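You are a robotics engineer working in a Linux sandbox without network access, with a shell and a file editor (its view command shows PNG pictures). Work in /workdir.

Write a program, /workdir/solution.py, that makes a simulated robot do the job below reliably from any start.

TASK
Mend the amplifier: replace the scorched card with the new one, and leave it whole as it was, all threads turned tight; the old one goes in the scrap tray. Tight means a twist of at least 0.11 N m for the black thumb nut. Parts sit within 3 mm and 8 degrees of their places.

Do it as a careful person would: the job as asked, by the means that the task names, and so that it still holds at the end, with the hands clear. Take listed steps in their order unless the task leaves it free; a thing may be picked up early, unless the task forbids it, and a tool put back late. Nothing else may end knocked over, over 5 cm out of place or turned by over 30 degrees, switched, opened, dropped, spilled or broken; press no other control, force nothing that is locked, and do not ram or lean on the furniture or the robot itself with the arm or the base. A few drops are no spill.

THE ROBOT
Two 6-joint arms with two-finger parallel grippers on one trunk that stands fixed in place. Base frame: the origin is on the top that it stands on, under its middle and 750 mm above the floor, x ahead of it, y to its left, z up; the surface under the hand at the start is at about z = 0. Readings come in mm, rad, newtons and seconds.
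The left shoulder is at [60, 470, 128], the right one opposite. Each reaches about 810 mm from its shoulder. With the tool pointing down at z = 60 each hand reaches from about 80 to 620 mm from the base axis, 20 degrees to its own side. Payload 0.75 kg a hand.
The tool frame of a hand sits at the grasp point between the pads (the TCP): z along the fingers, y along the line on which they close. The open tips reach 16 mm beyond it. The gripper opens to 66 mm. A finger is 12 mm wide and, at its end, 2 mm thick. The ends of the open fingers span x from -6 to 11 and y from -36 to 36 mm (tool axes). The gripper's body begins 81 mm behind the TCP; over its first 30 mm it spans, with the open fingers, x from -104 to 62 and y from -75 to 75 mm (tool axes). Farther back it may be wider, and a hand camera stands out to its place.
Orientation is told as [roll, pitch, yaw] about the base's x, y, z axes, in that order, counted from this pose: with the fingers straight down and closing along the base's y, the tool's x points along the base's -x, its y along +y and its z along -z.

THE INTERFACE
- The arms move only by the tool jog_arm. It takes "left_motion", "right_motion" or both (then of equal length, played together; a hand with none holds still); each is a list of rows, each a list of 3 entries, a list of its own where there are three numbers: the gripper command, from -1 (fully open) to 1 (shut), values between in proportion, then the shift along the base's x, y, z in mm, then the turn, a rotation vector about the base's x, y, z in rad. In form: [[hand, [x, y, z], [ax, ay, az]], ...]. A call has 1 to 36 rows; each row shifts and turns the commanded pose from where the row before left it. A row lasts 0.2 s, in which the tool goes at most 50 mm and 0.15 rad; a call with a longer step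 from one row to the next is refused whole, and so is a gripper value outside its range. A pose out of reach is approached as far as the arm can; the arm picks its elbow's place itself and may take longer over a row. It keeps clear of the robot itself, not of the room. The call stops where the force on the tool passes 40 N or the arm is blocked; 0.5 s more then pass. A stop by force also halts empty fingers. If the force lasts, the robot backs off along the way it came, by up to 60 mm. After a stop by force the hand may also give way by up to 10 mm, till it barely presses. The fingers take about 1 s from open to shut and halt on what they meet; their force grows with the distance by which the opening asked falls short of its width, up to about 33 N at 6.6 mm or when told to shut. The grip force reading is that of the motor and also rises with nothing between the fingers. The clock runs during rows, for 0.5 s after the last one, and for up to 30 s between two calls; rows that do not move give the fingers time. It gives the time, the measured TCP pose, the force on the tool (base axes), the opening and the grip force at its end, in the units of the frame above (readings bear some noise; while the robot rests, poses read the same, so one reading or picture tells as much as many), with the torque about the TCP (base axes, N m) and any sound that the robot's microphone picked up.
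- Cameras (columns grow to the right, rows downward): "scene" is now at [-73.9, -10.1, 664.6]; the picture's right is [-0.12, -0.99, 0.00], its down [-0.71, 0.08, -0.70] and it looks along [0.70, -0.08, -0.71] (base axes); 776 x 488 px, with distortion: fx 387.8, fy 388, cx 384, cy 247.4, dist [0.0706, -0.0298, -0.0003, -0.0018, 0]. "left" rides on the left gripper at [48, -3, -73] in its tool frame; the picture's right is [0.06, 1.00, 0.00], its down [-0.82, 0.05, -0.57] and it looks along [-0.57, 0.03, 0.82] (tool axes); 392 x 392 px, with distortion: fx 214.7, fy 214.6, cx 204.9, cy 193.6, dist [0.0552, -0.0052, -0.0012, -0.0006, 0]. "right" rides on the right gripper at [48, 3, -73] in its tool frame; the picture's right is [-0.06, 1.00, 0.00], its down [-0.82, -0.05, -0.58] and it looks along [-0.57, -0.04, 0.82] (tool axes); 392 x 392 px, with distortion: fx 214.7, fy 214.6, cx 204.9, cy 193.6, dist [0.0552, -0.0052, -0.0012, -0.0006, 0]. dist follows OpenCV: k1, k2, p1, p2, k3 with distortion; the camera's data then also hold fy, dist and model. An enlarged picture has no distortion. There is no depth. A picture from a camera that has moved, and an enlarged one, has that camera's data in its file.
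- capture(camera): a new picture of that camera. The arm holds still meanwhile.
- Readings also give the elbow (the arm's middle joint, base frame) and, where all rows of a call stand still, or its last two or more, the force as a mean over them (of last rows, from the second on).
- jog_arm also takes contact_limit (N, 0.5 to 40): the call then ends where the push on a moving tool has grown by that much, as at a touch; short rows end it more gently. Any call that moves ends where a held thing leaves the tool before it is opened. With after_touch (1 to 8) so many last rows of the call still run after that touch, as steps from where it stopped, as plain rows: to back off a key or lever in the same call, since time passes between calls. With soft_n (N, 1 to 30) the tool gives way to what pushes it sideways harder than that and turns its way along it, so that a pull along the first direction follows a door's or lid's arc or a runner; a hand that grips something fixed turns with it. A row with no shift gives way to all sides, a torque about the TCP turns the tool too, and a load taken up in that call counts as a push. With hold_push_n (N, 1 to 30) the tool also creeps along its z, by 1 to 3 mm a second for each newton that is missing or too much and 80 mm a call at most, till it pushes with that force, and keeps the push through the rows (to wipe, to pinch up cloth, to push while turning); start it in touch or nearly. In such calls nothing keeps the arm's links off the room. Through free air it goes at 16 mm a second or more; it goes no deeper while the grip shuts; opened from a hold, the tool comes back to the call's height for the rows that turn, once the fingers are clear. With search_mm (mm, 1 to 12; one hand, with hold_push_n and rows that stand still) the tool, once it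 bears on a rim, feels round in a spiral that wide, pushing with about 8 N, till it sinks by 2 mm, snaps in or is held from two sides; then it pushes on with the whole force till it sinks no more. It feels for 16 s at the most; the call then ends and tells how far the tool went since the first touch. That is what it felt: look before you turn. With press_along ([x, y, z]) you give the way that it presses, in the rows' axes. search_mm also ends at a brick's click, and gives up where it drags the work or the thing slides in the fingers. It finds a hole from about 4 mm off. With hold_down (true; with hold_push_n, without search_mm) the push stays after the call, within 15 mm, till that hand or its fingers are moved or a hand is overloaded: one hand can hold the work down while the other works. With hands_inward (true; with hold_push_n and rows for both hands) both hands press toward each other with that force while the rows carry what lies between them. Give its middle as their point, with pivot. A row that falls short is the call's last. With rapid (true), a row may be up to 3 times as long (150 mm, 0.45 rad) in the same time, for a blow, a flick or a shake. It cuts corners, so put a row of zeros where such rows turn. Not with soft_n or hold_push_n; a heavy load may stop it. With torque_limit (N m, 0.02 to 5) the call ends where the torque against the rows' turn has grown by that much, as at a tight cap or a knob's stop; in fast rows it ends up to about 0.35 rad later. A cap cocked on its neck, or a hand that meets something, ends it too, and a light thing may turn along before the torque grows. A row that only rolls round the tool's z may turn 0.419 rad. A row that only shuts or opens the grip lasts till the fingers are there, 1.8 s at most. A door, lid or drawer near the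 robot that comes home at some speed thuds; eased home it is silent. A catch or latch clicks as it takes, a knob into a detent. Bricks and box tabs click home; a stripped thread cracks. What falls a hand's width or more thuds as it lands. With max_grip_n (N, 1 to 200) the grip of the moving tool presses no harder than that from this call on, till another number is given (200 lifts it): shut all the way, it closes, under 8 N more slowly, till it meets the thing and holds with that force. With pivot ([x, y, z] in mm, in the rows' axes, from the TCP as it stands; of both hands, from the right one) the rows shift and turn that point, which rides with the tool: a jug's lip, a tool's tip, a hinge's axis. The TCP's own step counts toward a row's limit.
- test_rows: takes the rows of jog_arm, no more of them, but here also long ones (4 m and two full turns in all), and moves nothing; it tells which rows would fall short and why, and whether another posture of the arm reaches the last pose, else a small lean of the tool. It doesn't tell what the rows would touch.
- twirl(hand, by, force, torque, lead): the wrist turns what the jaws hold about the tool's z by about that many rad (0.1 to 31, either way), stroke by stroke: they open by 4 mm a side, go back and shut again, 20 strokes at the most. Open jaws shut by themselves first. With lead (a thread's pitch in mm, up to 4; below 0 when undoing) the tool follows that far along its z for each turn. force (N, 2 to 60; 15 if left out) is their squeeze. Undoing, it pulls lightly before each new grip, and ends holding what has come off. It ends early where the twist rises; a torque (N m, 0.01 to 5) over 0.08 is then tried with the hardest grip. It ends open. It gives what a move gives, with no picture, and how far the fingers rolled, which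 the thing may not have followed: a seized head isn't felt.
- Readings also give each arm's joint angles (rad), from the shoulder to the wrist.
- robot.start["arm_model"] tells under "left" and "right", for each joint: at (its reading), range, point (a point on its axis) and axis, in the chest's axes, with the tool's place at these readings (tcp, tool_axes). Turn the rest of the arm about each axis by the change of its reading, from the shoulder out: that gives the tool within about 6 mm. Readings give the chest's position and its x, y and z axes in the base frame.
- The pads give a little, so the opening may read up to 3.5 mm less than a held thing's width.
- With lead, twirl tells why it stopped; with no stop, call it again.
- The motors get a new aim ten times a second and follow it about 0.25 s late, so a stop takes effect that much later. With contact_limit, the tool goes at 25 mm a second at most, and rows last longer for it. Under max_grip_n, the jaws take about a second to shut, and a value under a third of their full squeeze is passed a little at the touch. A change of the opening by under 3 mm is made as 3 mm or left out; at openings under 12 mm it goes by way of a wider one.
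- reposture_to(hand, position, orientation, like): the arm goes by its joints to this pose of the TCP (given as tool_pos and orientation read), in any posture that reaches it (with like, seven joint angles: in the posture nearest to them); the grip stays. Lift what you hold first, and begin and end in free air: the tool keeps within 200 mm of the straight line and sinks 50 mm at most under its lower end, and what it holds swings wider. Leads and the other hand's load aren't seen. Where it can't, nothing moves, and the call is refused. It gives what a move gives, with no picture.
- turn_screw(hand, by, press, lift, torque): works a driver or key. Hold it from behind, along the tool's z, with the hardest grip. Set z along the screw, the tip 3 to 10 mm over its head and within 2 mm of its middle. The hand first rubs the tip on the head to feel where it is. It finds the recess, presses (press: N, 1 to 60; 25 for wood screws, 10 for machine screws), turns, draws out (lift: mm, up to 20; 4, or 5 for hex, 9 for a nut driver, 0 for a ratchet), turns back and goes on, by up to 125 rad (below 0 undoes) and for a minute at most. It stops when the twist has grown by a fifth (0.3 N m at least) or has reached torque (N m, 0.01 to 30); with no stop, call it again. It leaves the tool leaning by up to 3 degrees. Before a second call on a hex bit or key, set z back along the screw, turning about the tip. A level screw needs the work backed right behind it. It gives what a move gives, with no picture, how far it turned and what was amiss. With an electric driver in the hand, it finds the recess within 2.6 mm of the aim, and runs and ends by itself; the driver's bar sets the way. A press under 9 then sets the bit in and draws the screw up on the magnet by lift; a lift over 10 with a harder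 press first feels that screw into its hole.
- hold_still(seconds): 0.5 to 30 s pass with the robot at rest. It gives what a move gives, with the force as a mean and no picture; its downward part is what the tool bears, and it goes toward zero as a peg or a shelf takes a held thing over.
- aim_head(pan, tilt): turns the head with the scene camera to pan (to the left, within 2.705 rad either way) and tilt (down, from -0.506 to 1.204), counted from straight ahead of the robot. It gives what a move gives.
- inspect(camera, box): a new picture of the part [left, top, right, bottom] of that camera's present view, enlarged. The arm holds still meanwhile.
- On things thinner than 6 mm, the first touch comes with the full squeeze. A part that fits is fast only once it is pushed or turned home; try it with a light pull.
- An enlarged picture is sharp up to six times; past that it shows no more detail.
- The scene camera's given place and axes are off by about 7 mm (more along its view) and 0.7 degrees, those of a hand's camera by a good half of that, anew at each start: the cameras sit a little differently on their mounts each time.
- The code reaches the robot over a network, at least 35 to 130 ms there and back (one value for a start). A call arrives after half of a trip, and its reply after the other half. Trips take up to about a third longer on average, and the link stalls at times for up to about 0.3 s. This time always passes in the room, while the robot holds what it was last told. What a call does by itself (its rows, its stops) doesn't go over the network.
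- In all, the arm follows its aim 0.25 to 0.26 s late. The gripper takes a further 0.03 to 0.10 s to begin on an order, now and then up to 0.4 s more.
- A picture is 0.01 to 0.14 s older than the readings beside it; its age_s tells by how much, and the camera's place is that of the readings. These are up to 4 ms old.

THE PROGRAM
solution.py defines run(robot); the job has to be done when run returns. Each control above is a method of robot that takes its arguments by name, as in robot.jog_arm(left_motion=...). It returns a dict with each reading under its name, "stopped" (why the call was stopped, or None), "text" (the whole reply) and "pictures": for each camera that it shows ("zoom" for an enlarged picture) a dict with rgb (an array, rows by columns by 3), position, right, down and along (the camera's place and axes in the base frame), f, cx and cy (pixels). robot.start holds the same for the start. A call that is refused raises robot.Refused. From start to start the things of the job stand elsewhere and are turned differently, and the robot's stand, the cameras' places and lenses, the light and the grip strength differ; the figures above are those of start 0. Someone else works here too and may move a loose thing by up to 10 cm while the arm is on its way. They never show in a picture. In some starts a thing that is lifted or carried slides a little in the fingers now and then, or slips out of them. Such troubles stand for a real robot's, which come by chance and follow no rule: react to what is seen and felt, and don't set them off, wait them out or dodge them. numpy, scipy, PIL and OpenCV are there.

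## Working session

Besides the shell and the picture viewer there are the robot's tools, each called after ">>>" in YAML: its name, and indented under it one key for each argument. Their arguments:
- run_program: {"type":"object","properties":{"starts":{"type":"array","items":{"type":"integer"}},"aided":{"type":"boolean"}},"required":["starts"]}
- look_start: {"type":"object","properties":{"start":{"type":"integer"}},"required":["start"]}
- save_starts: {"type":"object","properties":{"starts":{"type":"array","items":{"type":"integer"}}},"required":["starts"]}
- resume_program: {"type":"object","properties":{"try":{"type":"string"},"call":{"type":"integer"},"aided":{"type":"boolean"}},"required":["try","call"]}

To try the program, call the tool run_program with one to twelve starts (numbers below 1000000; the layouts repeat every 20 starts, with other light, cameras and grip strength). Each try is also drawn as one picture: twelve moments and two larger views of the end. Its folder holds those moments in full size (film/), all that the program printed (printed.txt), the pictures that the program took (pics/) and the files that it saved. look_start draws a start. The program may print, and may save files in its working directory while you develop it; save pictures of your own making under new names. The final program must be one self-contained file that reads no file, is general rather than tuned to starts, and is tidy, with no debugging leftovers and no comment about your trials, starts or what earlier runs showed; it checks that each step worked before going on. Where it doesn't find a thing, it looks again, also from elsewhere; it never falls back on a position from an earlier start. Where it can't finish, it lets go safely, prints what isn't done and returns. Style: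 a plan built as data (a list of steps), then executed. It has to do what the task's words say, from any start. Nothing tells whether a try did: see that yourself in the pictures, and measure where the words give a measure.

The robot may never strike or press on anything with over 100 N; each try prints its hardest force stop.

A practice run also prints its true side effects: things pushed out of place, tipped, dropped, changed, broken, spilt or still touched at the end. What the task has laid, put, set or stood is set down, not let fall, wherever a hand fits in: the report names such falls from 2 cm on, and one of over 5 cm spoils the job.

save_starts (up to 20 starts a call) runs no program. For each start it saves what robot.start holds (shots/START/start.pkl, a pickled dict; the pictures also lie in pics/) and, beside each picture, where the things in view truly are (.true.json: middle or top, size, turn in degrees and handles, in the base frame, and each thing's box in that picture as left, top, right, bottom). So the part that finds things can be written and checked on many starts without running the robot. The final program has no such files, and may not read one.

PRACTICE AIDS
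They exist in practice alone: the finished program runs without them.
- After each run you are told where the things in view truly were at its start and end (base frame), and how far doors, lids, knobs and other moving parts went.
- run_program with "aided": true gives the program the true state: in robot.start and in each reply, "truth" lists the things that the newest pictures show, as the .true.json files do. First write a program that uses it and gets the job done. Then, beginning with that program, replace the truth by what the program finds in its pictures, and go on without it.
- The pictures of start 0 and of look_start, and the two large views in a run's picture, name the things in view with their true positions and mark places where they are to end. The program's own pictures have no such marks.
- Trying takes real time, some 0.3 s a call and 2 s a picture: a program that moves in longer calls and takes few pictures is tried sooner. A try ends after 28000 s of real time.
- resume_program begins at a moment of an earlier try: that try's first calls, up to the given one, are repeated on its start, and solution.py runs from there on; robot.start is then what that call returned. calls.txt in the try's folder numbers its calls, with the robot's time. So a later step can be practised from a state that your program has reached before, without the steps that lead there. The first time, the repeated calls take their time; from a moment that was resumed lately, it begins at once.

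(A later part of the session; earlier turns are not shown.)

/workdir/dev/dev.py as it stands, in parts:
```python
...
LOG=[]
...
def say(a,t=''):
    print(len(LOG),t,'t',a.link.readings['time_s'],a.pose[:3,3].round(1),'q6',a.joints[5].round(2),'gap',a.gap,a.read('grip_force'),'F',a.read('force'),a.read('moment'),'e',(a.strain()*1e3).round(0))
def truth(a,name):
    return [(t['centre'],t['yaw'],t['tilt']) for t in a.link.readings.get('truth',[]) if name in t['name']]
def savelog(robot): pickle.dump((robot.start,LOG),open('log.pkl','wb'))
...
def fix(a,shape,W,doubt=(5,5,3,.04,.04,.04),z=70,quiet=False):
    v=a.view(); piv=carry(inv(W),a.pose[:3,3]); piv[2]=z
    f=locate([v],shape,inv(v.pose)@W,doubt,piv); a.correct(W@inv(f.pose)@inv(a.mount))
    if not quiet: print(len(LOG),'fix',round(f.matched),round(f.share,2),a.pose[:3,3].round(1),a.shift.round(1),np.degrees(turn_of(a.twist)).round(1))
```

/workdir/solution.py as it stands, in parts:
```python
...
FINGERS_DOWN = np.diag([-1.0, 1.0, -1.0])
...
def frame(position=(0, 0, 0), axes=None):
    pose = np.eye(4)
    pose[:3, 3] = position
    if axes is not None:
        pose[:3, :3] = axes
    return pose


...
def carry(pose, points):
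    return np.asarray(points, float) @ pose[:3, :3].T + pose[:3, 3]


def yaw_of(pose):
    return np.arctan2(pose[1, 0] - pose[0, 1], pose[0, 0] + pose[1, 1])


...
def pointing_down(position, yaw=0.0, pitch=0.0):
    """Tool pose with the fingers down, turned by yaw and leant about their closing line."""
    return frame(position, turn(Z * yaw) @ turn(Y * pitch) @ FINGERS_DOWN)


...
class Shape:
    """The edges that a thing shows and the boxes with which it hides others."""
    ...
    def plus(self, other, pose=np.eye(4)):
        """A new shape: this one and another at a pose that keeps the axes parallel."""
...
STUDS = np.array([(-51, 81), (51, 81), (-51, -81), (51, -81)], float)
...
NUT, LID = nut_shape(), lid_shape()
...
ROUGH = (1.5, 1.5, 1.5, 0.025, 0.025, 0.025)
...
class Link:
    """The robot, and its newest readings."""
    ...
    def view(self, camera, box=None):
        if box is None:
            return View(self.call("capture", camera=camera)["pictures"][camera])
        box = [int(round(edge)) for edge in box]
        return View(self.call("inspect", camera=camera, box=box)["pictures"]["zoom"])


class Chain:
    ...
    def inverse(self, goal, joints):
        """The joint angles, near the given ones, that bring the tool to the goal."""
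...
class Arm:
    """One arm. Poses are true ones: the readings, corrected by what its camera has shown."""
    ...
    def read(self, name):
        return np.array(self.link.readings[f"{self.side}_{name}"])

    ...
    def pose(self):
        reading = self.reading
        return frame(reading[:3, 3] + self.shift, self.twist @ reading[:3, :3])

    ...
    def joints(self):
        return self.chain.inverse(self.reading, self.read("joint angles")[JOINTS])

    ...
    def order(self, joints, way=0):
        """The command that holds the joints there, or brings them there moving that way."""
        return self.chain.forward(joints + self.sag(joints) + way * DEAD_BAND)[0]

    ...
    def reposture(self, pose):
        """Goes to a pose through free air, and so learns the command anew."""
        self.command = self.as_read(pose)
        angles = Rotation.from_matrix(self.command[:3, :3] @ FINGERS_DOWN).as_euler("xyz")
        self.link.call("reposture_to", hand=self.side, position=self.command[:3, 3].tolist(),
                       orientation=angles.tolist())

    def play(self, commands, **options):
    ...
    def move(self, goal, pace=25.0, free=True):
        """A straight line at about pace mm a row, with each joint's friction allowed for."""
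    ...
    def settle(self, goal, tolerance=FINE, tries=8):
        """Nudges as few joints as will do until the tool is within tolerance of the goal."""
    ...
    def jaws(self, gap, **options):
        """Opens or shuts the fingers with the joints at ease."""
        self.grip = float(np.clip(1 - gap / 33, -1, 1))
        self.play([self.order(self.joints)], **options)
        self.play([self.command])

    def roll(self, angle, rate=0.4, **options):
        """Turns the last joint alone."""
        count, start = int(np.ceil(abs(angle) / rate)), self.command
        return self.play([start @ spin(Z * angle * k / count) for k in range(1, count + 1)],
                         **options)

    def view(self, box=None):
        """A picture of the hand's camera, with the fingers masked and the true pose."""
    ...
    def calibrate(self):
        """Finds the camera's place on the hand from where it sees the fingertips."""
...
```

```bash
cd /workdir; cat src/00_head.py src/10_geometry.py src/20_vision.py src/30_shapes.py
```

```text
"""Replaces the scorched card of the bench amplifier. Units are mm, rad, N and N m."""

import itertools
from functools import cached_property
from typing import NamedTuple

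import cv2
import numpy as np
from scipy.spatial.transform import Rotation

# ------------------------------------------------------------------ geometry

inv = np.linalg.inv
X, Y, Z = np.eye(3)
FINGERS_DOWN = np.diag([-1.0, 1.0, -1.0])


def turn(vector):
    """Rotation matrix of a rotation vector."""
    return cv2.Rodrigues(np.asarray(vector, float))[0]


def turn_of(matrix):
    """Rotation vector of a rotation matrix or pose."""
    return Rotation.from_matrix(matrix[:3, :3]).as_rotvec()


def frame(position=(0, 0, 0), axes=None):
    pose = np.eye(4)
    pose[:3, 3] = position
    if axes is not None:
        pose[:3, :3] = axes
    return pose


def flat(x, y, z, yaw=0.0):
    return frame((x, y, z), turn(Z * yaw))


def spin(vector):
    return frame(axes=turn(vector))


def carry(pose, points):
    return np.asarray(points, float) @ pose[:3, :3].T + pose[:3, 3]


def yaw_of(pose):
    return np.arctan2(pose[1, 0] - pose[0, 1], pose[0, 0] + pose[1, 1])


def lean_of(pose):
    return np.arccos(np.clip(pose[2, 2], -1, 1))


def wrap(angle, period=2 * np.pi):
    return (angle + period / 2) % period - period / 2


def norm(vector):
    return np.linalg.norm(vector, axis=-1)


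def pointing_down(position, yaw=0.0, pitch=0.0):
    """Tool pose with the fingers down, turned by yaw and leant about their closing line."""
    return frame(position, turn(Z * yaw) @ turn(Y * pitch) @ FINGERS_DOWN)


def nudged(pose, twist, pivot=(0, 0, 0)):
    """The pose shifted and turned in its own axes, about a point of its own."""
    axes = turn(twist[3:])
    return pose @ frame(twist[:3] + pivot - axes @ pivot, axes)


def difference(pose, other, pivot=(0, 0, 0)):
    """The twist by which nudged() makes the other pose of this one."""
    step = inv(pose) @ other
    return np.r_[carry(step, pivot) - pivot, turn_of(step)]


# -------------------------------------------------------------------- vision

TONES = {"light": (1 / 3, 1 / 3, 1 / 3), "blue": (-1, 0, 1), "yellow": (0.5, 0.5, -1),
         "green": (-0.8, 1.6, -0.8), "red": (1, -0.5, -0.5)}


def sample(image, pixels):
    pixels = pixels.astype(np.float32)
    return cv2.remap(image, pixels[..., 0], pixels[..., 1], cv2.INTER_LINEAR,
                     borderMode=cv2.BORDER_REPLICATE)


class View:
    """A picture with its lens, and the parts of it that the fingers hide."""

    def __init__(self, picture):
        self.rgb = picture["rgb"].astype(np.float32)
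        self.focal = np.array([picture["f"], picture.get("fy", picture["f"])])
        self.centre = np.array([picture["cx"], picture["cy"]])
        self.dist = np.array(picture.get("dist", np.zeros(5)), float)
        axes = np.stack([picture["right"], picture["down"], picture["along"]], 1)
        self.pose = frame(picture["position"], Rotation.from_matrix(axes).as_matrix())
        self.hidden = np.ones(self.rgb.shape[:2], np.float32)
        self.hidden[3:-3, 3:-3] = 0
        self.solids = []
        self.layers = {}

    def project(self, points):
        """Pixels of points that are given in the camera's frame."""
        depth = np.maximum(points[..., 2], 1.0)
        x, y = points[..., 0] / depth, points[..., 1] / depth
        k1, k2, p1, p2, k3 = self.dist
        r = np.minimum(x * x + y * y, 1.9)
        gain = 1 + r * (k1 + r * (k2 + r * k3))
        bent = np.stack([x * gain + 2 * p1 * x * y + p2 * (r + 2 * x * x),
                         y * gain + p1 * (r + 2 * y * y) + 2 * p2 * x * y], -1)
        return np.clip(bent * self.focal + self.centre, -9000, 9000)

    def hide(self, outline, margin):
        """Masks a polygon that is given in the camera's frame."""
        pixels = np.round(self.project(outline)).astype(np.int32)
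        cv2.fillPoly(self.hidden, [pixels], 1)
        cv2.polylines(self.hidden, [pixels], True, 1, 2 * margin + 1)

    def tone(self, name, blur):
        if (name, blur) not in self.layers:
            mixed = self.rgb @ np.float32(TONES[name])
            self.layers[name, blur] = cv2.GaussianBlur(mixed, (0, 0), blur)
        return self.layers[name, blur]

    def slopes(self, name, blur):
        """Gradient of a tone, relative to the brightness around it."""
        if (name, blur, "slopes") not in self.layers:
            scale = (1 - self.hidden) * blur / 8 / (self.tone("light", 2 * blur) + 30)
            self.layers[name, blur, "slopes"] = np.dstack(
                [cv2.Sobel(self.tone(name, blur), cv2.CV_32F, *way) * scale
                 for way in ((1, 0), (0, 1))])
        return self.layers[name, blur, "slopes"]


class Shape:
    """The edges that a thing shows and the boxes with which it hides others."""

    def __init__(self):
        self.rows, self.boxes = [], []

    def line(self, a, b, side, tone, facing=(0, 0, 0), step=3.0, trim=0.8):
        """An edge from a to b; the tone is stronger toward side; seen only from facing."""
        a, b = np.array(a, float), np.array(b, float)
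        length = norm(b - a)
        count = max(1, round(length / step))
        for s in np.linspace(trim, length - trim, count) if count > 1 else [length / 2]:
            self.rows.append(([*(a + (b - a) * s / length), *((b - a) / length), *side, *facing],
                              tone))
        return self

    def outline(self, corners, top, tone, sign=1, bottom=None, **spacing):
        """A level anticlockwise polygon; with a bottom, the silhouette of that prism."""
        for a, b in zip(corners, np.roll(corners, -1, 0)):
            out = np.array([b[1] - a[1], a[0] - b[0], 0]) / norm(np.subtract(b, a))
            if bottom is None:
                self.line((*a, top), (*b, top), -sign * out, tone, Z, **spacing)
            else:
                self.line((*a, top), (*b, top), -sign * out, tone, -out, **spacing)
                self.line((*a, bottom), (*b, bottom), -sign * out, tone, out, **spacing)
        return self

    def solid(self, low, high):
        self.boxes.append((np.array(low, float), np.array(high, float)))
        return self

    def plus(self, other, pose=np.eye(4)):
        """A new shape: this one and another at a pose that keeps the axes parallel."""
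        both = Shape()
        both.rows = self.rows + [
            ([*carry(pose, row[:3]), *(np.reshape(row[3:], (3, 3)) @ pose[:3, :3].T).ravel()], tone)
            for row, tone in other.rows]
        ends = [carry(pose, box) for box in other.boxes]
        both.boxes = self.boxes + [(e.min(0), e.max(0)) for e in ends]
        return both

    @cached_property
    def arrays(self):
        table = np.array([row for row, _ in self.rows])
        return (*np.split(table, 4, 1), np.array([tone for _, tone in self.rows]))


def oblong(x, y, half_x, half_y):
    return [(x - half_x, y - half_y), (x + half_x, y - half_y),
            (x + half_x, y + half_y), (x - half_x, y + half_y)]


def circle(x, y, radius, count=24):
    angles = np.arange(count) * 2 * np.pi / count
    return np.c_[x + radius * np.cos(angles), y + radius * np.sin(angles)] * 1.0


def blocked(eye, points, boxes):
    """Which points a box hides from the eye."""
    ray = eye - points
    ray = np.where(abs(ray) < 1e-6, 1e-6, ray)
    hit = np.zeros(len(points), bool)
    for low, high in boxes:
        a, b = (low - points) / ray, (high - points) / ray
        enter = np.maximum(np.minimum(a, b).max(1), 0)
        leave = np.minimum(np.maximum(a, b).min(1), 1)
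        hit |= (leave - enter) * norm(ray) > 0.7
    return hit


def seen_edges(view, shape, pose):
    """Edge points that face the camera, with their tones, pixels and normals in the picture."""
    points, along, side, facing, tones = shape.arrays
    eye = inv(pose)[:3, 3]
    keep = (np.sum((eye - points) * facing, 1) >= 0) & (carry(pose, points)[:, 2] > 25)
    keep[keep] = ~blocked(eye, points[keep], shape.boxes)
    for place, boxes in view.solids:
        theirs = inv(place)
        keep[keep] = ~blocked(theirs[:3, 3], carry(theirs @ pose, points[keep]), boxes)
    points, along, side, tones = points[keep], along[keep], side[keep], tones[keep]
    pixels, ahead, beside = (view.project(carry(pose, points + 0.3 * d)) for d in (0, along, side))
    normals = (ahead - pixels)[:, ::-1] * [-1, 1]
    normals /= norm(normals)[:, None] + 1e-9
    normals *= np.sign(np.sum((beside - pixels) * normals, 1))[:, None]
    return points, tones, pixels, normals


def find_edges(view, shape, pose, reach):
    """For each visible edge point, the best matching edge in the picture within reach."""
    points, tones, pixels, normals = seen_edges(view, shape, pose)
    if len(points):
        clear = sample(view.hidden, pixels[:, None])[:, 0] < 0.01
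        points, tones, pixels, normals = points[clear], tones[clear], pixels[clear], normals[clear]
    if not len(points):
        return points, pixels, normals, np.zeros(0)
    steps = np.arange(-reach - 1, reach + 1.01, 0.5)
    probes = pixels[:, None] + steps[:, None] * normals[:, None]
    profile = np.zeros(probes.shape[:2])
    for tone in set(tones):
        profile[tones == tone] = sample(view.tone(tone, 0.8), probes[tones == tone])
    level = sample(view.tone("light", 3.0), pixels[:, None]) + 30
    rise = (profile[:, 4:] - profile[:, :-4]) / level * (sample(view.hidden, probes[:, 2:-2]) < 0.5)
    steps = steps[2:-2]
    peak = (rise[:, 1:-1] >= rise[:, :-2]) & (rise[:, 1:-1] >= rise[:, 2:])
    merit = np.sqrt(np.maximum(rise[:, 1:-1], 0)) * peak * np.exp(-(steps[1:-1] / reach) ** 2)
    at, row = merit.argmax(1) + 1, np.arange(len(points))
    a, b, c = rise[row, at - 1], rise[row, at], rise[row, at + 1]
    offset = steps[at] + 0.25 * np.clip((a - c) / np.minimum(a - 2 * b + c, -1e-6), -2, 2)
    trust = np.clip((b - 0.03) / 0.06, 0, 1) * (merit.max(1) > 0)
    return points, pixels + offset[:, None] * normals, normals, trust


class Fit(NamedTuple):
    pose: np.ndarray      # of the shape, in the camera's frame
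    matched: float        # edge points that lie on an edge of the picture
    share: float          # their share of the visible ones
    spread: np.ndarray    # standard deviations of the six freedoms


def refine(views, shape, start, expected, doubt, pivot, reaches=(6, 4, 3, 2.5)):
    """Robust least squares on the edges; doubt bounds the twist from the expected pose."""
    pose, stiffness = start, np.diag(1 / np.square(doubt))
    for reach in reaches:
        found = [(view, *find_edges(view, shape, pose, reach * np.sqrt(view.focal[0] / 215)))
                 for view in views]
        for _ in range(3):
            matrix, vector = stiffness.copy(), -stiffness @ difference(expected, pose, pivot)
            matched = visible = 0
            for view, points, targets, normals, trust in found:
                local = carry(pose, points)
                pixels = view.project(local)
                miss = np.sum((targets - pixels) * normals, 1)
                slope = np.stack([np.sum((view.project(local + 0.01 * axis) - pixels) * normals, 1)
                                  for axis in pose[:3, :3].T], 1) * 100
                rows = np.c_[slope, np.cross(points - pivot, slope)]
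                grain = np.sqrt(view.focal[0] / 215)
                weight = trust / (1 + (miss / (0.3 * reach * grain)) ** 2) ** 2
                matrix += rows.T @ (rows * weight[:, None]) / (0.7 * grain) ** 2
                vector += rows.T @ (weight * miss) / (0.7 * grain) ** 2
                matched, visible = matched + weight.sum(), visible + len(points)
            pose = nudged(pose, np.linalg.solve(matrix, vector), pivot)
    return Fit(pose, matched, matched / max(visible, 1), np.sqrt(np.diag(inv(matrix))))


def search(view, shape, expected, spans, pivot, count=4):
    """The few best poses on a grid of shifts and turns about z around the expected one."""
    pixel = norm(carry(expected, pivot)) / view.focal[0]
    blur = float(np.clip(np.round(max(spans[:2]) / pixel / 14), 1.5, 6))
    size = np.median(norm(shape.arrays[0][:, :2] - pivot[:2])) + 1
    step = 1.3 * blur * pixel
    xs, ys, zs, yaws = (np.linspace(-span, span, 2 * round(span / pitch) + 1) * (span >= pitch / 2)
                        for span, pitch in zip(spans, (step, step, 2.5 * step, step / size)))
    shifts = np.stack(np.meshgrid(xs, ys, zs), -1).reshape(-1, 3)
    scores = np.zeros((len(yaws), len(shifts)))
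    for score, yaw in zip(scores, yaws):
        pose = nudged(expected, np.array([0, 0, 0, 0, 0, yaw]), pivot)
        points, tones, pixels, normals = seen_edges(view, shape, pose)
        near = np.flatnonzero(norm(pixels - view.rgb.shape[1::-1] / np.float32(2))
                              < view.rgb.shape[1] * 0.75 + max(spans[:2]) / pixel)
        near = near[::len(near) // 250 + 1]
        for tone in set(tones[near]):
            k = near[tones[near] == tone]
            probes = view.project(carry(pose, points[k])[:, None] + shifts @ expected[:3, :3].T)
            rise = np.sum(sample(view.slopes(tone, blur), probes) * normals[k, None], -1)
            score += np.clip(rise, -0.03, 0.06).sum(0)
    best = []
    for _ in range(count):
        i, j = np.unravel_index(scores.argmax(), scores.shape)
        best.append(nudged(expected, np.r_[shifts[j], 0, 0, yaws[i]], pivot))
        scores[np.hypot(norm(shifts - shifts[j]), (yaws[:, None] - yaws[i]) * size) < 3 * step] = -99
    return best


def locate(views, shape, expected, doubt, pivot=(0, 0, 0), count=3):
    """The pose of a shape in the camera's frame, sought within twice the doubt."""
    pivot, doubt = np.array(pivot, float), np.array(doubt, float)
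    starts = search(views[0], shape, expected, 2 * doubt[[0, 1, 2, 5]], pivot, count)
    fits = [refine(views, shape, start, expected, doubt, pivot) for start in starts]
    return max(fits, key=lambda fit: fit.matched * fit.share
               - np.sum((difference(expected, fit.pose, pivot) / doubt) ** 2) / 2)


# -------------------------------------------------------- what things look like

STUDS = np.array([(-51, 81), (51, 81), (-51, -81), (51, -81)], float)


def finger_corners(gap, side):
    """Corners of a finger's silhouette in the tool frame, from its inner root to its outer."""
    y = side * (gap / 2 + 0.3)
    low, high = np.array([-2.6, y, 16]), np.array([7.7, y, 16])
    back = high + [0, side * 1.2, 0]
    return low + [-15.5, side * 1.5, -70], low, high, back, back + [8.9, side * 15.6, -40]


def finger_shape(gap):
    shape = Shape()
    for side in (-1, 1):
        root, low, high, back, ridge = finger_corners(gap, side)
        shape.line(low, high, -side * Y, "light", step=0.8)
        shape.line(back, back + 0.6 * (ridge - back), X, "light", step=1.2)
        shape.line(low, low + 0.35 * (root - low), -side * Y, "light", step=1.2)
    return shape


def nut_shape():
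    """Origin in the middle of its foot."""
    shape = Shape().outline(circle(0, 0, 11, 36), 14, "light", -1, bottom=0)
    return shape.solid((-8, -8, 0), (8, 8, 14)).solid((-11, -4, 0), (11, 4, 14)) \
        .solid((-4, -11, 0), (4, 11, 14))


def lid_shape():
    """Origin in the middle of its underside."""
    shape = Shape().outline(oblong(0, 0, 65, 95), 3, "blue", bottom=0, trim=2)
    for x, y in itertools.product(range(-28, 29, 8), (-45, 45)):
        shape.outline(oblong(x, y, 1.5, 13), 3.1, "light", -1, step=7, trim=1.5)
    return shape.solid((-36, -8, 3), (36, 8, 26))


NUT, LID = nut_shape(), lid_shape()
```

```bash
cd /workdir; cat src/40_arm.py dev/dev.py dev/e7.py dev/env.py dev/dbg.py
```

```text
# ---------------------------------------------------------------------- arms

JOINTS = [0, 1, 3, 4, 5, 6]
DEAD_BAND = np.array([5, 11, 5.5, 3, 4, 5]) * 1e-3   # by which friction holds each joint back
JITTER = np.array([1.3, 2, 2.2, 1.8, 2.2, 2]) * 1e-3  # by which a joint that moves lands off
FINE = (0.5, 0.5, 0.8, 0.012, 0.012, 0.012)
ROUGH = (1.5, 1.5, 1.5, 0.025, 0.025, 0.025)


class Trouble(Exception):
    """A step has not worked as it should."""


class Link:
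    """The robot, and its newest readings."""

    def __init__(self, robot):
        self.robot, self.readings = robot, robot.start

    def call(self, control, **arguments):
        reply = getattr(self.robot, control)(**arguments)
        if "time_s" in reply:
            self.readings = reply
        return reply

    def view(self, camera, box=None):
        if box is None:
            return View(self.call("capture", camera=camera)["pictures"][camera])
        box = [int(round(edge)) for edge in box]
        return View(self.call("inspect", camera=camera, box=box)["pictures"]["zoom"])


class Chain:
    """Kinematics of one arm."""

    def __init__(self, model, chest):
        self.zero = np.array(model["at"])[JOINTS]
        self.points = np.array(model["point"])[JOINTS] + chest
        self.axes = np.array(model["axis"])[JOINTS]
        self.axes /= norm(self.axes)[:, None]
        self.limits = np.array(model["range"])[JOINTS]
        axes = Rotation.from_matrix(np.array(model["tool_axes"]).T).as_matrix()
        self.tool = frame(np.array(model["tcp"]) + chest, axes)

    def forward(self, joints):
        """The tool's pose and its Jacobian."""
        pose, axes, points = np.eye(4), [], []
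        for axis, point, angle in zip(self.axes, self.points, joints - self.zero):
            axes.append(pose[:3, :3] @ axis)
            points.append(carry(pose, point))
            step = turn(axis * angle)
            pose = pose @ frame(point - step @ point, step)
        pose = pose @ self.tool
        return pose, np.vstack([np.cross(axes, pose[:3, 3] - np.array(points)).T, np.array(axes).T])

    def inverse(self, goal, joints):
        """The joint angles, near the given ones, that bring the tool to the goal."""
        joints, lever = np.array(joints, float), np.array([1, 1, 1, 200, 200, 200])
        for _ in range(40):
            pose, jacobian = self.forward(joints)
            miss = np.r_[goal[:3, 3] - pose[:3, 3], turn_of(goal @ inv(pose))] * lever
            if norm(miss) < 0.01:
                break
            jacobian = jacobian * lever[:, None]
            step = np.linalg.solve(jacobian.T @ jacobian + 20 * np.eye(6), jacobian.T @ miss)
            joints += step / max(1, abs(step).max() / 0.4)
        return joints


class Arm:
    """One arm. Poses are true ones: the readings, corrected by what its camera has shown."""

    def __init__(self, link, side):
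        self.link, self.side, self.sign = link, side, 1 if side == "left" else -1
        start = link.robot.start
        self.chain = Chain(start["arm_model"][side], np.array(start["chest position"]))
        self.mount = inv(self.reading) @ View(start["pictures"][side]).pose
        self.twist, self.shift = np.eye(3), np.zeros(3)
        self.command, self.bias, self.grip = self.reading, np.zeros(6), -1.0

    def read(self, name):
        return np.array(self.link.readings[f"{self.side}_{name}"])

    @property
    def reading(self):
        axes = Rotation.from_euler("xyz", self.read("orientation")).as_matrix() @ FINGERS_DOWN
        return frame(self.read("tool_pos"), axes)

    @property
    def pose(self):
        reading = self.reading
        return frame(reading[:3, 3] + self.shift, self.twist @ reading[:3, :3])

    @property
    def joints(self):
        return self.chain.inverse(self.reading, self.read("joint angles")[JOINTS])

    @property
    def gap(self):
        return float(self.read("finger_gap"))

    def as_read(self, pose):
        return frame(pose[:3, 3] - self.shift, self.twist.T @ pose[:3, :3])

    def correct(self, pose):
        """Takes note of where the tool truly is."""
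        self.twist = pose[:3, :3] @ self.reading[:3, :3].T
        self.shift = pose[:3, 3] - self.reading[:3, 3]

    def sag(self, joints):
        """By how much the command must lead the joints to bear the arm's weight."""
        radius = norm(self.chain.forward(joints)[0][:2, 3] - self.chain.points[0, :2])
        return self.bias + np.array([0, -0.07 * (radius - 200), -9, 0, 0, 0]) * 1e-3

    def order(self, joints, way=0):
        """The command that holds the joints there, or brings them there moving that way."""
        return self.chain.forward(joints + self.sag(joints) + way * DEAD_BAND)[0]

    def strain(self):
        """How far each joint is from where its command would leave it."""
        joints = self.joints
        return self.chain.inverse(self.command, joints) - joints - self.sag(joints)

    def reposture(self, pose):
        """Goes to a pose through free air, and so learns the command anew."""
        self.command = self.as_read(pose)
        angles = Rotation.from_matrix(self.command[:3, :3] @ FINGERS_DOWN).as_euler("xyz")
        self.link.call("reposture_to", hand=self.side, position=self.command[:3, 3].tolist(),
                       orientation=angles.tolist())

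    def play(self, commands, **options):
        rows = []
        for command in commands:
            shift, swing = command[:3, 3] - self.command[:3, 3], turn_of(command @ inv(self.command))
            rolling = norm(shift) < 1e-6 and norm(np.cross(swing, command[:3, 2])) < 1e-6
            parts = int(max(norm(shift) / 45, norm(swing) / (0.41 if rolling else 0.145))) + 1
            rows += [[self.grip, (shift / parts).tolist(), (swing / parts).tolist()]] * parts
            self.command = command
        for first in range(0, len(rows), 36):
            reply = self.link.call("jog_arm", **{f"{self.side}_motion": rows[first:first + 36]},
                                   **options)
            if reply["stopped"]:
                return reply["stopped"]
        return None

    def learn(self, before, way):
        """Adapts the sag to how the joints have followed a move through free air."""
        strain, moved = self.strain(), way * (self.joints - before) > 0.0015
        self.bias += np.where(moved, 0.6 * (strain - way * DEAD_BAND),
                              0.7 * (strain - np.clip(strain, -DEAD_BAND, DEAD_BAND)))

    def move(self, goal, pace=25.0, free=True):
        """A straight line at about pace mm a row, with each joint's friction allowed for."""
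        start, end = self.reading, self.as_read(goal)
        shift, swing = end[:3, 3] - start[:3, 3], turn_of(end @ inv(start))
        count = int(max(1, np.ceil(norm(shift) / pace), np.ceil(norm(swing) / 0.11)))
        joints = before = self.joints
        commands = []
        for part in np.arange(1, count + 1) / count:
            ahead = self.chain.inverse(frame(start[:3, 3] + shift * part,
                                             turn(swing * part) @ start[:3, :3]), joints)
            way = np.sign(ahead - joints) * (abs(ahead - joints) * count > 0.003)
            commands.append(self.order(ahead, way))
            joints = ahead
        stopped = self.play(commands + commands[-1:])
        if free and not stopped:
            self.learn(before, way)

    def settle(self, goal, tolerance=FINE, tries=8):
        """Nudges as few joints as will do until the tool is within tolerance of the goal."""
        end, scale = self.as_read(goal), 1 / np.array(tolerance)
        for attempt in range(tries + 1):
            reading, joints = self.reading, self.joints
            miss = scale * np.r_[end[:3, 3] - reading[:3, 3], turn_of(end @ inv(reading))]
            if miss @ miss < 2 or attempt == tries:
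                return miss @ miss
            jacobian, choices = self.chain.forward(joints)[1] * scale[:, None], []
            for used in list(itertools.product((0, 1), repeat=6))[1:]:
                columns = jacobian * used
                step = np.linalg.lstsq(columns, miss, rcond=None)[0] * used
                choices.append((np.sum((miss - columns @ step) ** 2)
                                + np.sum((columns * JITTER) ** 2) / 2, step))
            step = min(choices, key=lambda choice: choice[0])[1]
            self.play([self.order(joints + step, np.sign(step))] * 2)
            self.learn(joints, np.sign(step))

    def jaws(self, gap, **options):
        """Opens or shuts the fingers with the joints at ease."""
        self.grip = float(np.clip(1 - gap / 33, -1, 1))
        self.play([self.order(self.joints)], **options)
        self.play([self.command])

    def roll(self, angle, rate=0.4, **options):
        """Turns the last joint alone."""
        count, start = int(np.ceil(abs(angle) / rate)), self.command
        return self.play([start @ spin(Z * angle * k / count) for k in range(1, count + 1)],
                         **options)

    def view(self, box=None):
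        """A picture of the hand's camera, with the fingers masked and the true pose."""
        view = self.link.view(self.side, box)
        view.pose = self.pose @ self.mount
        for side in (-1, 1):
            corners = finger_corners(self.gap, side)
            outline = [*corners, corners[-1] + side * 90 * Y, corners[0] + side * 90 * Y]
            view.hide(carry(inv(self.mount), outline), round(view.focal[0] / 90))
        return view

    def calibrate(self):
        """Finds the camera's place on the hand from where it sees the fingertips."""
        self.jaws(30)
        view = self.link.view(self.side, (130, 105, 280, 255))
        fit = locate([view], finger_shape(self.gap), inv(self.mount),
                     (4.5, 4.5, 4.5, 0.003, 0.003, 0.003), (0, 0, 10))
        if fit.share < 0.6:
            raise Trouble("the fingertips don't stand out in the picture")
        self.mount = inv(fit.pose)


import pickle
np.set_printoptions(precision=2,suppress=True,linewidth=200)
_call=Link.call
LOG=[]
def _logged(self,control,**kw):
    r=_call(self,control,**kw)
    LOG.append((len(LOG)+1,control,kw,dict(r),{k:v for k,v in self.readings.items() if k not in('pictures','truth','text','arm_model')}))
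    if r.get('stopped'): print(len(LOG),'STOPPED',r['stopped'])
    for k in r:
        if 'sound' in k or 'heard' in k: print(len(LOG),'SOUND',k,r[k])
    return r
Link.call=_logged
_view=Arm.view
def _view2(self,box=None):
    v=_view(self,box); LOG[-1][3].update(cam=v.pose.copy(),mount=self.mount.copy(),gap=self.gap,side=self.side); return v
Arm.view=_view2
def say(a,t=''):
    print(len(LOG),t,'t',a.link.readings['time_s'],a.pose[:3,3].round(1),'q6',a.joints[5].round(2),'gap',a.gap,a.read('grip_force'),'F',a.read('force'),a.read('moment'),'e',(a.strain()*1e3).round(0))
def truth(a,name):
    return [(t['centre'],t['yaw'],t['tilt']) for t in a.link.readings.get('truth',[]) if name in t['name']]
def savelog(robot): pickle.dump((robot.start,LOG),open('log.pkl','wb'))
CLOSED=Shape().plus(LID,frame((0,0,63)))
for _s in STUDS: CLOSED=CLOSED.plus(NUT,frame((*_s,66)))
def fix(a,shape,W,doubt=(5,5,3,.04,.04,.04),z=70,quiet=False):
    v=a.view(); piv=carry(inv(W),a.pose[:3,3]); piv[2]=z
    f=locate([v],shape,inv(v.pose)@W,doubt,piv); a.correct(W@inv(f.pose)@inv(a.mount))
    if not quiet: print(len(LOG),'fix',round(f.matched),round(f.share,2),a.pose[:3,3].round(1),a.shift.round(1),np.degrees(turn_of(a.twist)).round(1))
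def run(robot):
    L=Link(robot); A=Arm(L,'left'); B=Arm(L,'right')
    try:
        y0=[t for t in robot.start['truth'] if t['name']=='amplifier lid'][0]['centre'][1]
        W=frame((340,y0,0))
        B.reposture(pointing_down((280,-280,220)))
        A.reposture(pointing_down((230,y0+300,110))); A.calibrate(); A.jaws(36)
        N=np.array([289,y0+81,0])
        A.move(pointing_down(N+[0,0,125])); fix(A,CLOSED,W)
        A.move(pointing_down(N+[0,0,105])); fix(A,CLOSED,W); A.view((150,100,260,210))
        A.roll(A.joints[5]+2.8); yaw=yaw_of(A.pose@frame(axes=FINGERS_DOWN))
        A.move(pointing_down(N+[0,0,85],yaw),pace=8); say(A); print(A.settle(pointing_down(N+[0,0,85],yaw))); say(A)
        for k in range(9):
            A.jaws(0)
            if k==0: say(A,'shut')
            A.roll(-(2.8-A.joints[5])); say(A,'rolled')
            A.jaws(36); A.view((150,100,260,210))
            print(truth(A,'nut')[:1])
            A.roll(A.joints[5]+2.8)
            A.settle(pointing_down(N+[0,0,85+min(k+1,5)*.9],yaw),ROUGH)
    finally:
        savelog(robot)
import glob as _g
for _f in sorted(_g.glob('/workdir/src/*.py'))+['/workdir/dev/dbg.py']:
    exec(compile(open(_f).read(),_f,'exec'))
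def overlay(view,shape,pose,k=2,reach=2.5):
    im=cv2.resize((255*(view.rgb/255)**0.7).astype(np.uint8),None,fx=k,fy=k,interpolation=cv2.INTER_CUBIC)
    return draw(im,view,shape,pose,k,reach)
def draw(im,view,shape,pose,k=2,reach=2.5):
    g=np.sqrt(view.focal[0]/215)
    P,tg,n,tr=find_edges(view,shape,pose,reach*g)
    if len(P):
        uv=view.project(carry(pose,P)); miss=np.sum((tg-uv)*n,1)
        for p,m,t in zip(uv,miss,tr):
            cv2.circle(im,tuple(np.round((p+.5)*k-.5).astype(int)),1,(0,255,0) if t>.3 and abs(m)<.8*g else (255,0,0) if t>.3 else (255,0,255),-1)
    return im
def tile(ims,cols):
    h=max(i.shape[0] for i in ims); w=max(i.shape[1] for i in ims)
    ims=[np.pad(i,((0,h-i.shape[0]),(0,w-i.shape[1]),(0,0))) for i in ims]
    while len(ims)%cols: ims.append(np.zeros_like(ims[0]))
    return np.vstack([np.hstack(ims[i:i+cols]) for i in range(0,len(ims),cols)])
def save(name,rgb): cv2.imwrite('/workdir/tmp/'+name+'.png',np.ascontiguousarray(rgb[:,:,::-1]))
def loadlog(n,start='*'):
    import glob,pickle
    return pickle.load(open(glob.glob('/workdir/runs/%03d_start%s/log.pkl'%(n,start))[0],'rb'))
np.set_printoptions(precision=2,suppress=True,linewidth=200)
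def toolread(rd,h): return frame(rd[h+'_tool_pos'],Rotation.from_euler('xyz',rd[h+'_orientation']).as_matrix()@FINGERS_DOWN)
```

```bash
cd /workdir; cat dev/an.py dev/mont.py; cat shots/5/pics/*scene*.true.json | head -c 4000; ls shots/5/pics; cat runs/010_start5/calls.txt | tail -8
```

```text
import numpy as np, cv2, pickle, json, glob
from scipy.spatial.transform import Rotation as Rot
from scipy.optimize import least_squares
np.set_printoptions(precision=2,suppress=True,linewidth=150)
def loadpic(path):
    c=json.load(open(path[:-4]+'.json')); c={k:(np.array(v) if isinstance(v,list) else v) for k,v in c.items()}
    c['rgb']=cv2.imread(path)[:,:,::-1].copy(); return c
def KD(c): return np.array([[c['f'],0,c['cx']],[0,c.get('fy',c['f']),c['cy']],[0,0,1.]]), np.array(c.get('dist',np.zeros(5)),float)
def pose(c):
    R=np.stack([c['right'],c['down'],c['along']],1); return Rot.from_matrix(R).as_matrix(), np.array(c['position'],float)
def project(c,P,Rt=None):
    R,t=Rt or pose(c); K,D=KD(c)
    return cv2.projectPoints(((np.array(P,float).reshape(-1,3)-t)@R),np.zeros(3),np.zeros(3),K,D)[0][:,0]
def rays(c,uv,Rt=None):
    R,t=Rt or pose(c); K,D=KD(c)
    n=cv2.undistortPoints(np.array(uv,float).reshape(-1,1,2),K,D)[:,0]
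    return np.c_[n,np.ones(len(n))]@R.T
def onplane(c,uv,z,Rt=None):
    R,t=Rt or pose(c); d=rays(c,uv,(R,t)); return t+d*((z-t[2])/d[:,2])[:,None]
def pnp(c,P,uv,Rt=None):
    R,t=Rt or pose(c)
    f=lambda x:(project(c,P,(Rot.from_rotvec(x[:3]).as_matrix()@R,t+x[3:]))-np.array(uv)).ravel()
    s=least_squares(f,np.zeros(6)); x=s.x
    return (Rot.from_rotvec(x[:3]).as_matrix()@R,t+x[3:]),np.sqrt(np.mean(s.fun**2))
def rectify(c,x0,x1,y0,y1,z,s=4,Rt=None):
    X,Y=np.meshgrid(np.arange(x1,x0,-1/s),np.arange(y1,y0,-1/s),indexing='ij')
    uv=project(c,np.c_[X.ravel(),Y.ravel(),np.full(X.size,z)],Rt).reshape(*X.shape,2).astype(np.float32)
    return cv2.remap(c['rgb'],uv[...,0],uv[...,1],cv2.INTER_CUBIC)
def grid(im,x1,y1,s,step=10):
    im=im.copy()
    for x in range(int(np.floor(x1/step))*step,int(x1-im.shape[0]/s),-step):
        r=int(round((x1-x)*s)); cv2.line(im,(0,r),(8,r),(255,255,0),1); cv2.putText(im,str(x),(10,r+4),0,0.35,(255,255,0),1)
    for y in range(int(np.floor(y1/step))*step,int(y1-im.shape[1]/s),-step):
        r=int(round((y1-y)*s)); cv2.line(im,(r,0),(r,8),(255,255,0),1); cv2.putText(im,str(y),(r-10,20),0,0.35,(255,255,0),1)
    return im
def save(name,rgb): cv2.imwrite('/workdir/tmp/'+name+'.png',np.ascontiguousarray(rgb[:,:,::-1]))
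def loadlog(n):
    return pickle.load(open(glob.glob('/workdir/runs/%03d_*/log.pkl'%n)[0],'rb'))
def loadlog(n,start='*'):
    return pickle.load(open(glob.glob('/workdir/runs/%03d_start%s/log.pkl'%(n,start))[0],'rb'))
def gam(im,g=0.55): return (255*(im/255.)**g).astype(np.uint8)
def up(im,k): return cv2.resize(im,None,fx=k,fy=k,interpolation=cv2.INTER_CUBIC)
import sys, cv2, numpy as np, glob, os
def mont(files,out,cols=4,h=392):
    ims=[]
    for f in files:
        im=cv2.imread(f) if isinstance(f,str) else f
        im=cv2.resize(im,(int(im.shape[1]*h/im.shape[0]),h),interpolation=cv2.INTER_AREA if im.shape[0]>h else cv2.INTER_CUBIC)
        if isinstance(f,str): cv2.putText(im,os.path.basename(f)[:-4],(4,16),0,0.5,(0,255,255),1)
        ims.append(im)
    rows=[np.hstack(ims[i:i+cols]) for i in range(0,len(ims),cols)]
    W=max(r.shape[1] for r in rows)
    cv2.imwrite(out,np.vstack([np.pad(r,((0,0),(0,W-r.shape[1]),(0,0))) for r in rows]))
if __name__=='__main__':
    run=glob.glob('/workdir/runs/%s_*'%sys.argv[1])[0]
    cols=int(sys.argv[2]); h=int(sys.argv[3])
    files=[glob.glob('%s/pics/%03d_*.png'%(run,int(n)))[0] for n in sys.argv[4:]]
    mont(files,'/workdir/tmp/m.png',cols,h)
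{"time_s": 0.0, "things": [{"name": "amplifier lid", "centre": [340.0, 20.0, 76.0], "size": [190.0, 130.0, 25.0], "yaw": -90.0, "tilt": 0, "foot_top_z": [63.0, 88.0], "box": [309, 268, 404, 329]}, {"name": "new card", "centre": [315.0, 237.0, 14.0], "size": [66.0, 18.0, 38.0], "yaw": -171.0, "tilt": 90, "foot_top_z": [5.0, 23.0], "box": [246, 315, 266, 347]}, {"name": "black thumb nut", "centre": [289.0, 101.0, 73.0], "size": [22.0, 22.0, 14.0], "yaw": -90.0, "tilt": 0, "foot_top_z": [66.0, 80.0], "box": [310, 313, 322, 325]}, {"name": "black thumb nut", "centre": [391.0, 101.0, 73.0], "size": [22.0, 22.0, 14.0], "yaw": -90.0, "tilt": 0, "foot_top_z": [66.0, 80.0], "box": [312, 273, 323, 283]}, {"name": "black thumb nut", "centre": [289.0, -61.0, 73.0], "size": [22.0, 22.0, 14.0], "yaw": -90.0, "tilt": 0, "foot_top_z": [66.0, 80.0], "box": [391, 305, 402, 316]}, {"name": "black thumb nut", "centre": [391.0, -61.0, 73.0], "size": [22.0, 22.0, 14.0], "yaw": -90.0, "tilt": 0, "foot_top_z": [66.0, 80.0], "box": [386, 266, 395, 276]}, {"name": "scrap", "top": [390.0, -250.0, 9.0], "size": [124.0, 94.0], "yaw": -90.0}, {"name": "bench amplifier", "centre": [335.0, 20.0, 40.0], "size": [190.0, 141.0, 69.0], "yaw": -90.0, "tilt": 0, "foot_top_z": [5.0, 74.0], "box": [310, 310, 404, 342]}, {"name": "scrap tray", "centre": [390.0, -250.0, 16.0], "size": [130.0, 100.0, 22.0], "yaw": -90.0, "tilt": 0, "foot_top_z": [5.0, 27.0], "box": [438, 258, 503, 301]}, {"name": "repair tray", "centre": [330.0, 20.0, 7.0], "size": [840.0, 280.0, 13.0], "yaw": -90.0, "tilt": 0, "foot_top_z": [0.0, 13.0], "box": [131, 251, 571, 408]}, {"name": "amplifier leaflet", "centre": [597.0, -117.0, 133.0], "size": [420.0, 193.0, 265.0], "yaw": -86.0, "tilt": 0, "foot_top_z": [0.0, 265.0], "box": [307, 121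, 486, 264]}, {"name": "team t-shirt", "centre": [602.0, 262.0, 44.0], "corners": [[535.0, 118.0, 7.0], [710.0, 191.0, 10.0], [665.0, 338.0, 61.0], [513.0, 333.0, 3.0]], "top_z": 145.0, "own_corners": [[509.0, 255.0, 3.0], [612.0, 281.0, 2.0], [521.0, 138.0, 12.0], [534.0, 322.0, 1.0]], "lies_open": 0.12, "neck": [711.0, 231.0, 4.0], "box": [218, 187, 317, 267]}]}000_left.json
000_left.png
000_left.true.json
000_right.json
000_right.png
000_right.true.json
000_scene.json
000_scene.png
000_scene.true.json
84 112.4 s jog_arm
85 113.2 s jog_arm
86 114.0 s jog_arm
87 117.5 s jog_arm
88 118.3 s jog_arm
89 119.1 s jog_arm
90 119.1 s inspect
91 122.7 s jog_arm
```

View /workdir/start0/pics/000_scene.png

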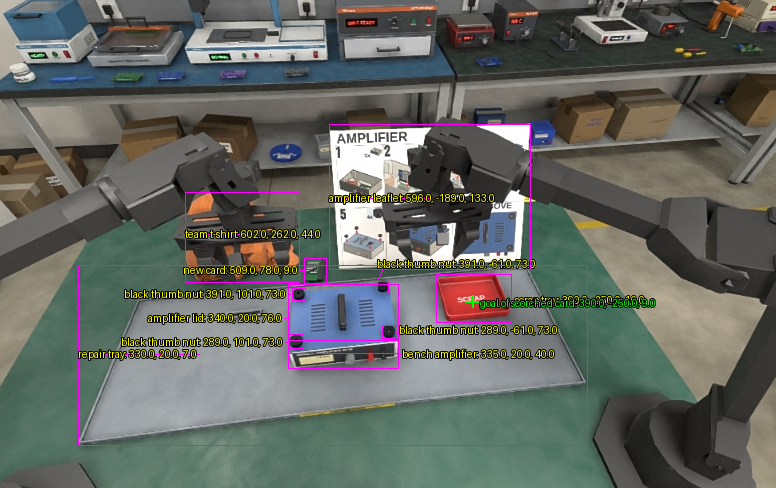

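```bash
cd /workdir; cat >> dev/dev.py <<'EOF'
# ---- checkpoints
import base64, zlib, time
STATE=globals().get('STATE')
OFFSET=0
STATES={}
def ncalls(): return OFFSET+len(LOG)
def dump_state(job,tag):
    arms={a.side:({k:v for k,v in vars(a).items() if k not in('link','chain')},vars(a.chain)) for a in (job.left,job.right)}
    rest={k:v for k,v in vars(job).items() if k not in('link','left','right')}
    STATES[tag]=pickle.dumps(dict(calls=ncalls(),arms=arms,rest=rest,readings={k:v for k,v in job.link.readings.items() if k not in('pictures','text','arm_model')}))
    pickle.dump(STATES,open('states.pkl','wb'))
    print('== checkpoint',tag,'call',ncalls(),'t',job.link.readings['time_s'],'real',round(time.time()-T0))
def load_state(cls,robot):
    global OFFSET
    s=pickle.loads(zlib.decompress(base64.b64decode(STATE))); OFFSET=s['calls']
    job=object.__new__(cls); job.link=Link(robot); job.link.readings=s['readings']; vars(job).update(s['rest'])
    for side,(av,cv) in s['arms'].items():
        a=object.__new__(Arm); vars(a).update(av); a.link=job.link; a.chain=object.__new__(Chain); vars(a.chain).update(cv); setattr(job,side,a)
    return job
T0=time.time()
EOF
cat > dev/mk.py <<'EOF'
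# usage: mk.py exp.py [run tag]   -> solution.py (dev build)
import sys,glob,pickle,zlib,base64
txt=''.join(open(f).read() for f in sorted(glob.glob('/workdir/src/*.py')))
if len(sys.argv)>2:
    d=glob.glob('/workdir/runs/%s*'%sys.argv[2])[0]
    st=pickle.load(open(d+'/states.pkl','rb'))
    key=[k for k in st if str(k)==sys.argv[3]][0]
    txt+='STATE=%r\n'%base64.b64encode(zlib.compress(st[key]))
    print('resume',d.split('/')[-1],'call',pickle.loads(st[key])['calls'])
txt+=open('/workdir/dev/dev.py').read()+open(sys.argv[1]).read()
compile(txt,'s','exec')
open('/workdir/solution.py','w').write(txt)
EOF
sed -i 's/print(len(LOG),/print(ncalls(),/g; s/LOG.append((len(LOG)+1,/LOG.append((ncalls()+1,/' dev/dev.py
cat > dev/e8.py <<'EOF'
class J: pass
def tool_yaw(a): return yaw_of(a.pose@frame(axes=FINGERS_DOWN))
def shifted(p,d): return frame(p[:3,3]+d,p[:3,:3])
def home(a): a.reposture(pointing_down((250,a.sign*330,220)))
def undo(j,a,k,spot):
    W=j.W; N=carry(W,(*STUDS[k],0)); sh=Shape().plus(LID,frame((0,0,63)))
    for i in range(4):
        if i not in j.off: sh=sh.plus(NUT,frame((*STUDS[i],66)))
    a.jaws(36)
    a.reposture(pointing_down(N+[0,0,170]))
    a.move(pointing_down(N+[0,0,125])); fix(a,sh,W)
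    a.move(pointing_down(N+[0,0,105])); fix(a,sh,W)
    a.roll(a.joints[5]+2.8); yaw=tool_yaw(a)
    a.move(pointing_down(N+[0,0,85],yaw),pace=8); print(a.settle(pointing_down(N+[0,0,85],yaw))); say(a)
    for s in range(12):
        a.jaws(0); z0=a.pose[2,3]
        up=a.chain.inverse(shifted(a.reading,Z*2),a.joints); way=np.sign(up-a.joints)*(abs(up-a.joints)>1e-3)
        a.play([a.order(up,way)]*2); z1=a.pose[2,3]
        a.roll(-(2.8-a.joints[5])); z2=a.pose[2,3]
        print(ncalls(),'stroke',s,round(z0,1),round(z1,1),round(z2,1),a.gap,a.read('force'),truth(a,'nut')[:4] if s in(0,5,6) else '')
        if s>=5:
            zs=[]
            for n in range(4):
                z=a.pose[2,3]; a.move(shifted(a.pose,Z*3),free=False); zs.append(round(a.pose[2,3]-z,1))
                if zs[-1]<1.2: break
            print('lift',zs,a.gap)
            if len(zs)==4 and zs[-1]>=1.2: break
        a.jaws(36); a.roll(a.joints[5]+2.8)
        a.settle(pointing_down(N+[0,0,85+min(s+1,7)*.7],yaw),ROUGH)
    a.move(shifted(a.pose,Z*30)); a.roll(-tool_yaw(a)*-1) ; a.view((130,90,280,240)); say(a,'held')
    j.off.append(k)
    S=carry(W,(*spot,0))
    a.move(pointing_down(S+[0,0,130])); a.move(pointing_down(S+[0,0,35])); a.settle(pointing_down(S+[0,0,32]),ROUGH)
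    for z in (28,26,24,22,20):
        a.move(pointing_down(S+[0,0,z]),free=False); say(a,'down %d'%z)
        if a.pose[2,3]-z>1.5: break
    a.jaws(36); a.move(pointing_down(S+[0,0,50])); a.view(); a.move(pointing_down(S+[0,0,150])); print(truth(a,'nut'))
def run(robot):
    try:
        j=J(); j.link=L=Link(robot); j.left=A=Arm(L,'left'); j.right=B=Arm(L,'right'); j.off=[]
        y0=[t for t in robot.start['truth'] if t['name']=='amplifier lid'][0]['centre'][1]
        j.W=frame((340,y0,0))
        B.reposture(pointing_down((240,y0-300,110))); B.calibrate(); home(B)
        A.reposture(pointing_down((230,y0+300,110))); A.calibrate()
        dump_state(j,'cal')
        undo(j,A,0,(-118,30)); dump_state(j,'n0')
        undo(j,A,1,(-118,90)); home(A); dump_state(j,'n1')
        undo(j,B,2,(-118,-30)); dump_state(j,'n2')
        undo(j,B,3,(-118,-90)); dump_state(j,'n3')
    finally:
        savelog(robot)
EOF
python3 dev/mk.py dev/e8.py
```

```text
(no output)
```

>>> run_program:
  starts: [5]
  aided: true

```text
start 5: the program crashed; ended at 3 s after 4 calls; force stops 0; side effects: none; picture: runs/011_start5/film.png
truly, at the start (base frame, mm): amplifier lid middle [340.0, 20.0, 76.0], turned -90.0 degrees; new card middle [315.0, 237.0, 14.0], turned -171.0 degrees; black thumb nut middle [289.0, 101.0, 73.0], turned -90.0 degrees; black thumb nut middle [391.0, 101.0, 73.0], turned -90.0 degrees; black thumb nut middle [289.0, -61.0, 73.0], turned -90.0 degrees; black thumb nut middle [391.0, -61.0, 73.0], turned -90.0 degrees; scrap top [390.0, -250.0, 9.0], turned -90.0 degrees; bench amplifier middle [335.0, 20.0, 40.0], turned -90.0 degrees; scrap tray middle [390.0, -250.0, 16.0], turned -90.0 degrees; repair tray middle [330.0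, 20.0, 7.0], turned -90.0 degrees; amplifier leaflet middle [597.0, -117.0, 133.0], turned -86.0 degrees; team t-shirt middle [602.0, 262.0, 44.0], its own corners (two of the hem, then the upper outer ends) [[509.0, 255.0, 3.0], [612.0, 281.0, 2.0], [521.0, 138.0, 12.0], [534.0, 322.0, 1.0]], the middle of its top edge [711.0, 231.0, 4.0], 12% lying open
truly, at the end (base frame, mm): amplifier lid middle [340.0, 20.0, 76.0], turned -90.0 degrees; new card middle [315.0, 237.0, 14.0], turned -171.0 degrees; black thumb nut middle [289.0, 101.0, 73.0], turned -90.0 degrees; black thumb nut middle [391.0, 101.0, 73.0], turned -90.0 degrees; black thumb nut middle [289.0, -61.0, 73.0], turned -90.0 degrees; black thumb nut middle [391.0, -61.0, 73.0], turned -90.0 degrees; scrap top [390.0, -250.0, 9.0], turned -90.0 degrees; scrap tray middle [390.0, -250.0, 16.0], turned -90.0 degrees; bench amplifier middle [335.0, 20.0, 40.0], turned -90.0 degrees; repair tray middle [330.0, 20.0, 7.0], turned -90.0 degrees; team t-shirt middle [602.0, 262.0, 44.0], its own corners (two of the hem, then the upper outer ends) [[509.0, 255.0, 3.0], [612.0, 281.0, 2.0], [521.0, 138.0, 12.0], [534.0, 322.0, 1.0]], the middle of its top edge [711.0, 231.0, 4.0], 12% lying open; amplifier leaflet middle [597.0, -117.0, 133.0], turned -86.0 degrees
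Traceback (most recent call last):
  File "solution.py", line 672, in run
    B.reposture(pointing_down((240,y0-300,110))); B.calibrate(); home(B)
                                                  ~~~~~~~~~~~^^
  File "solution.py", line 579, in calibrate
    raise Trouble("the fingertips don't stand out in the picture")
<run_path>.Trouble: the fingertips don't stand out in the picture
```

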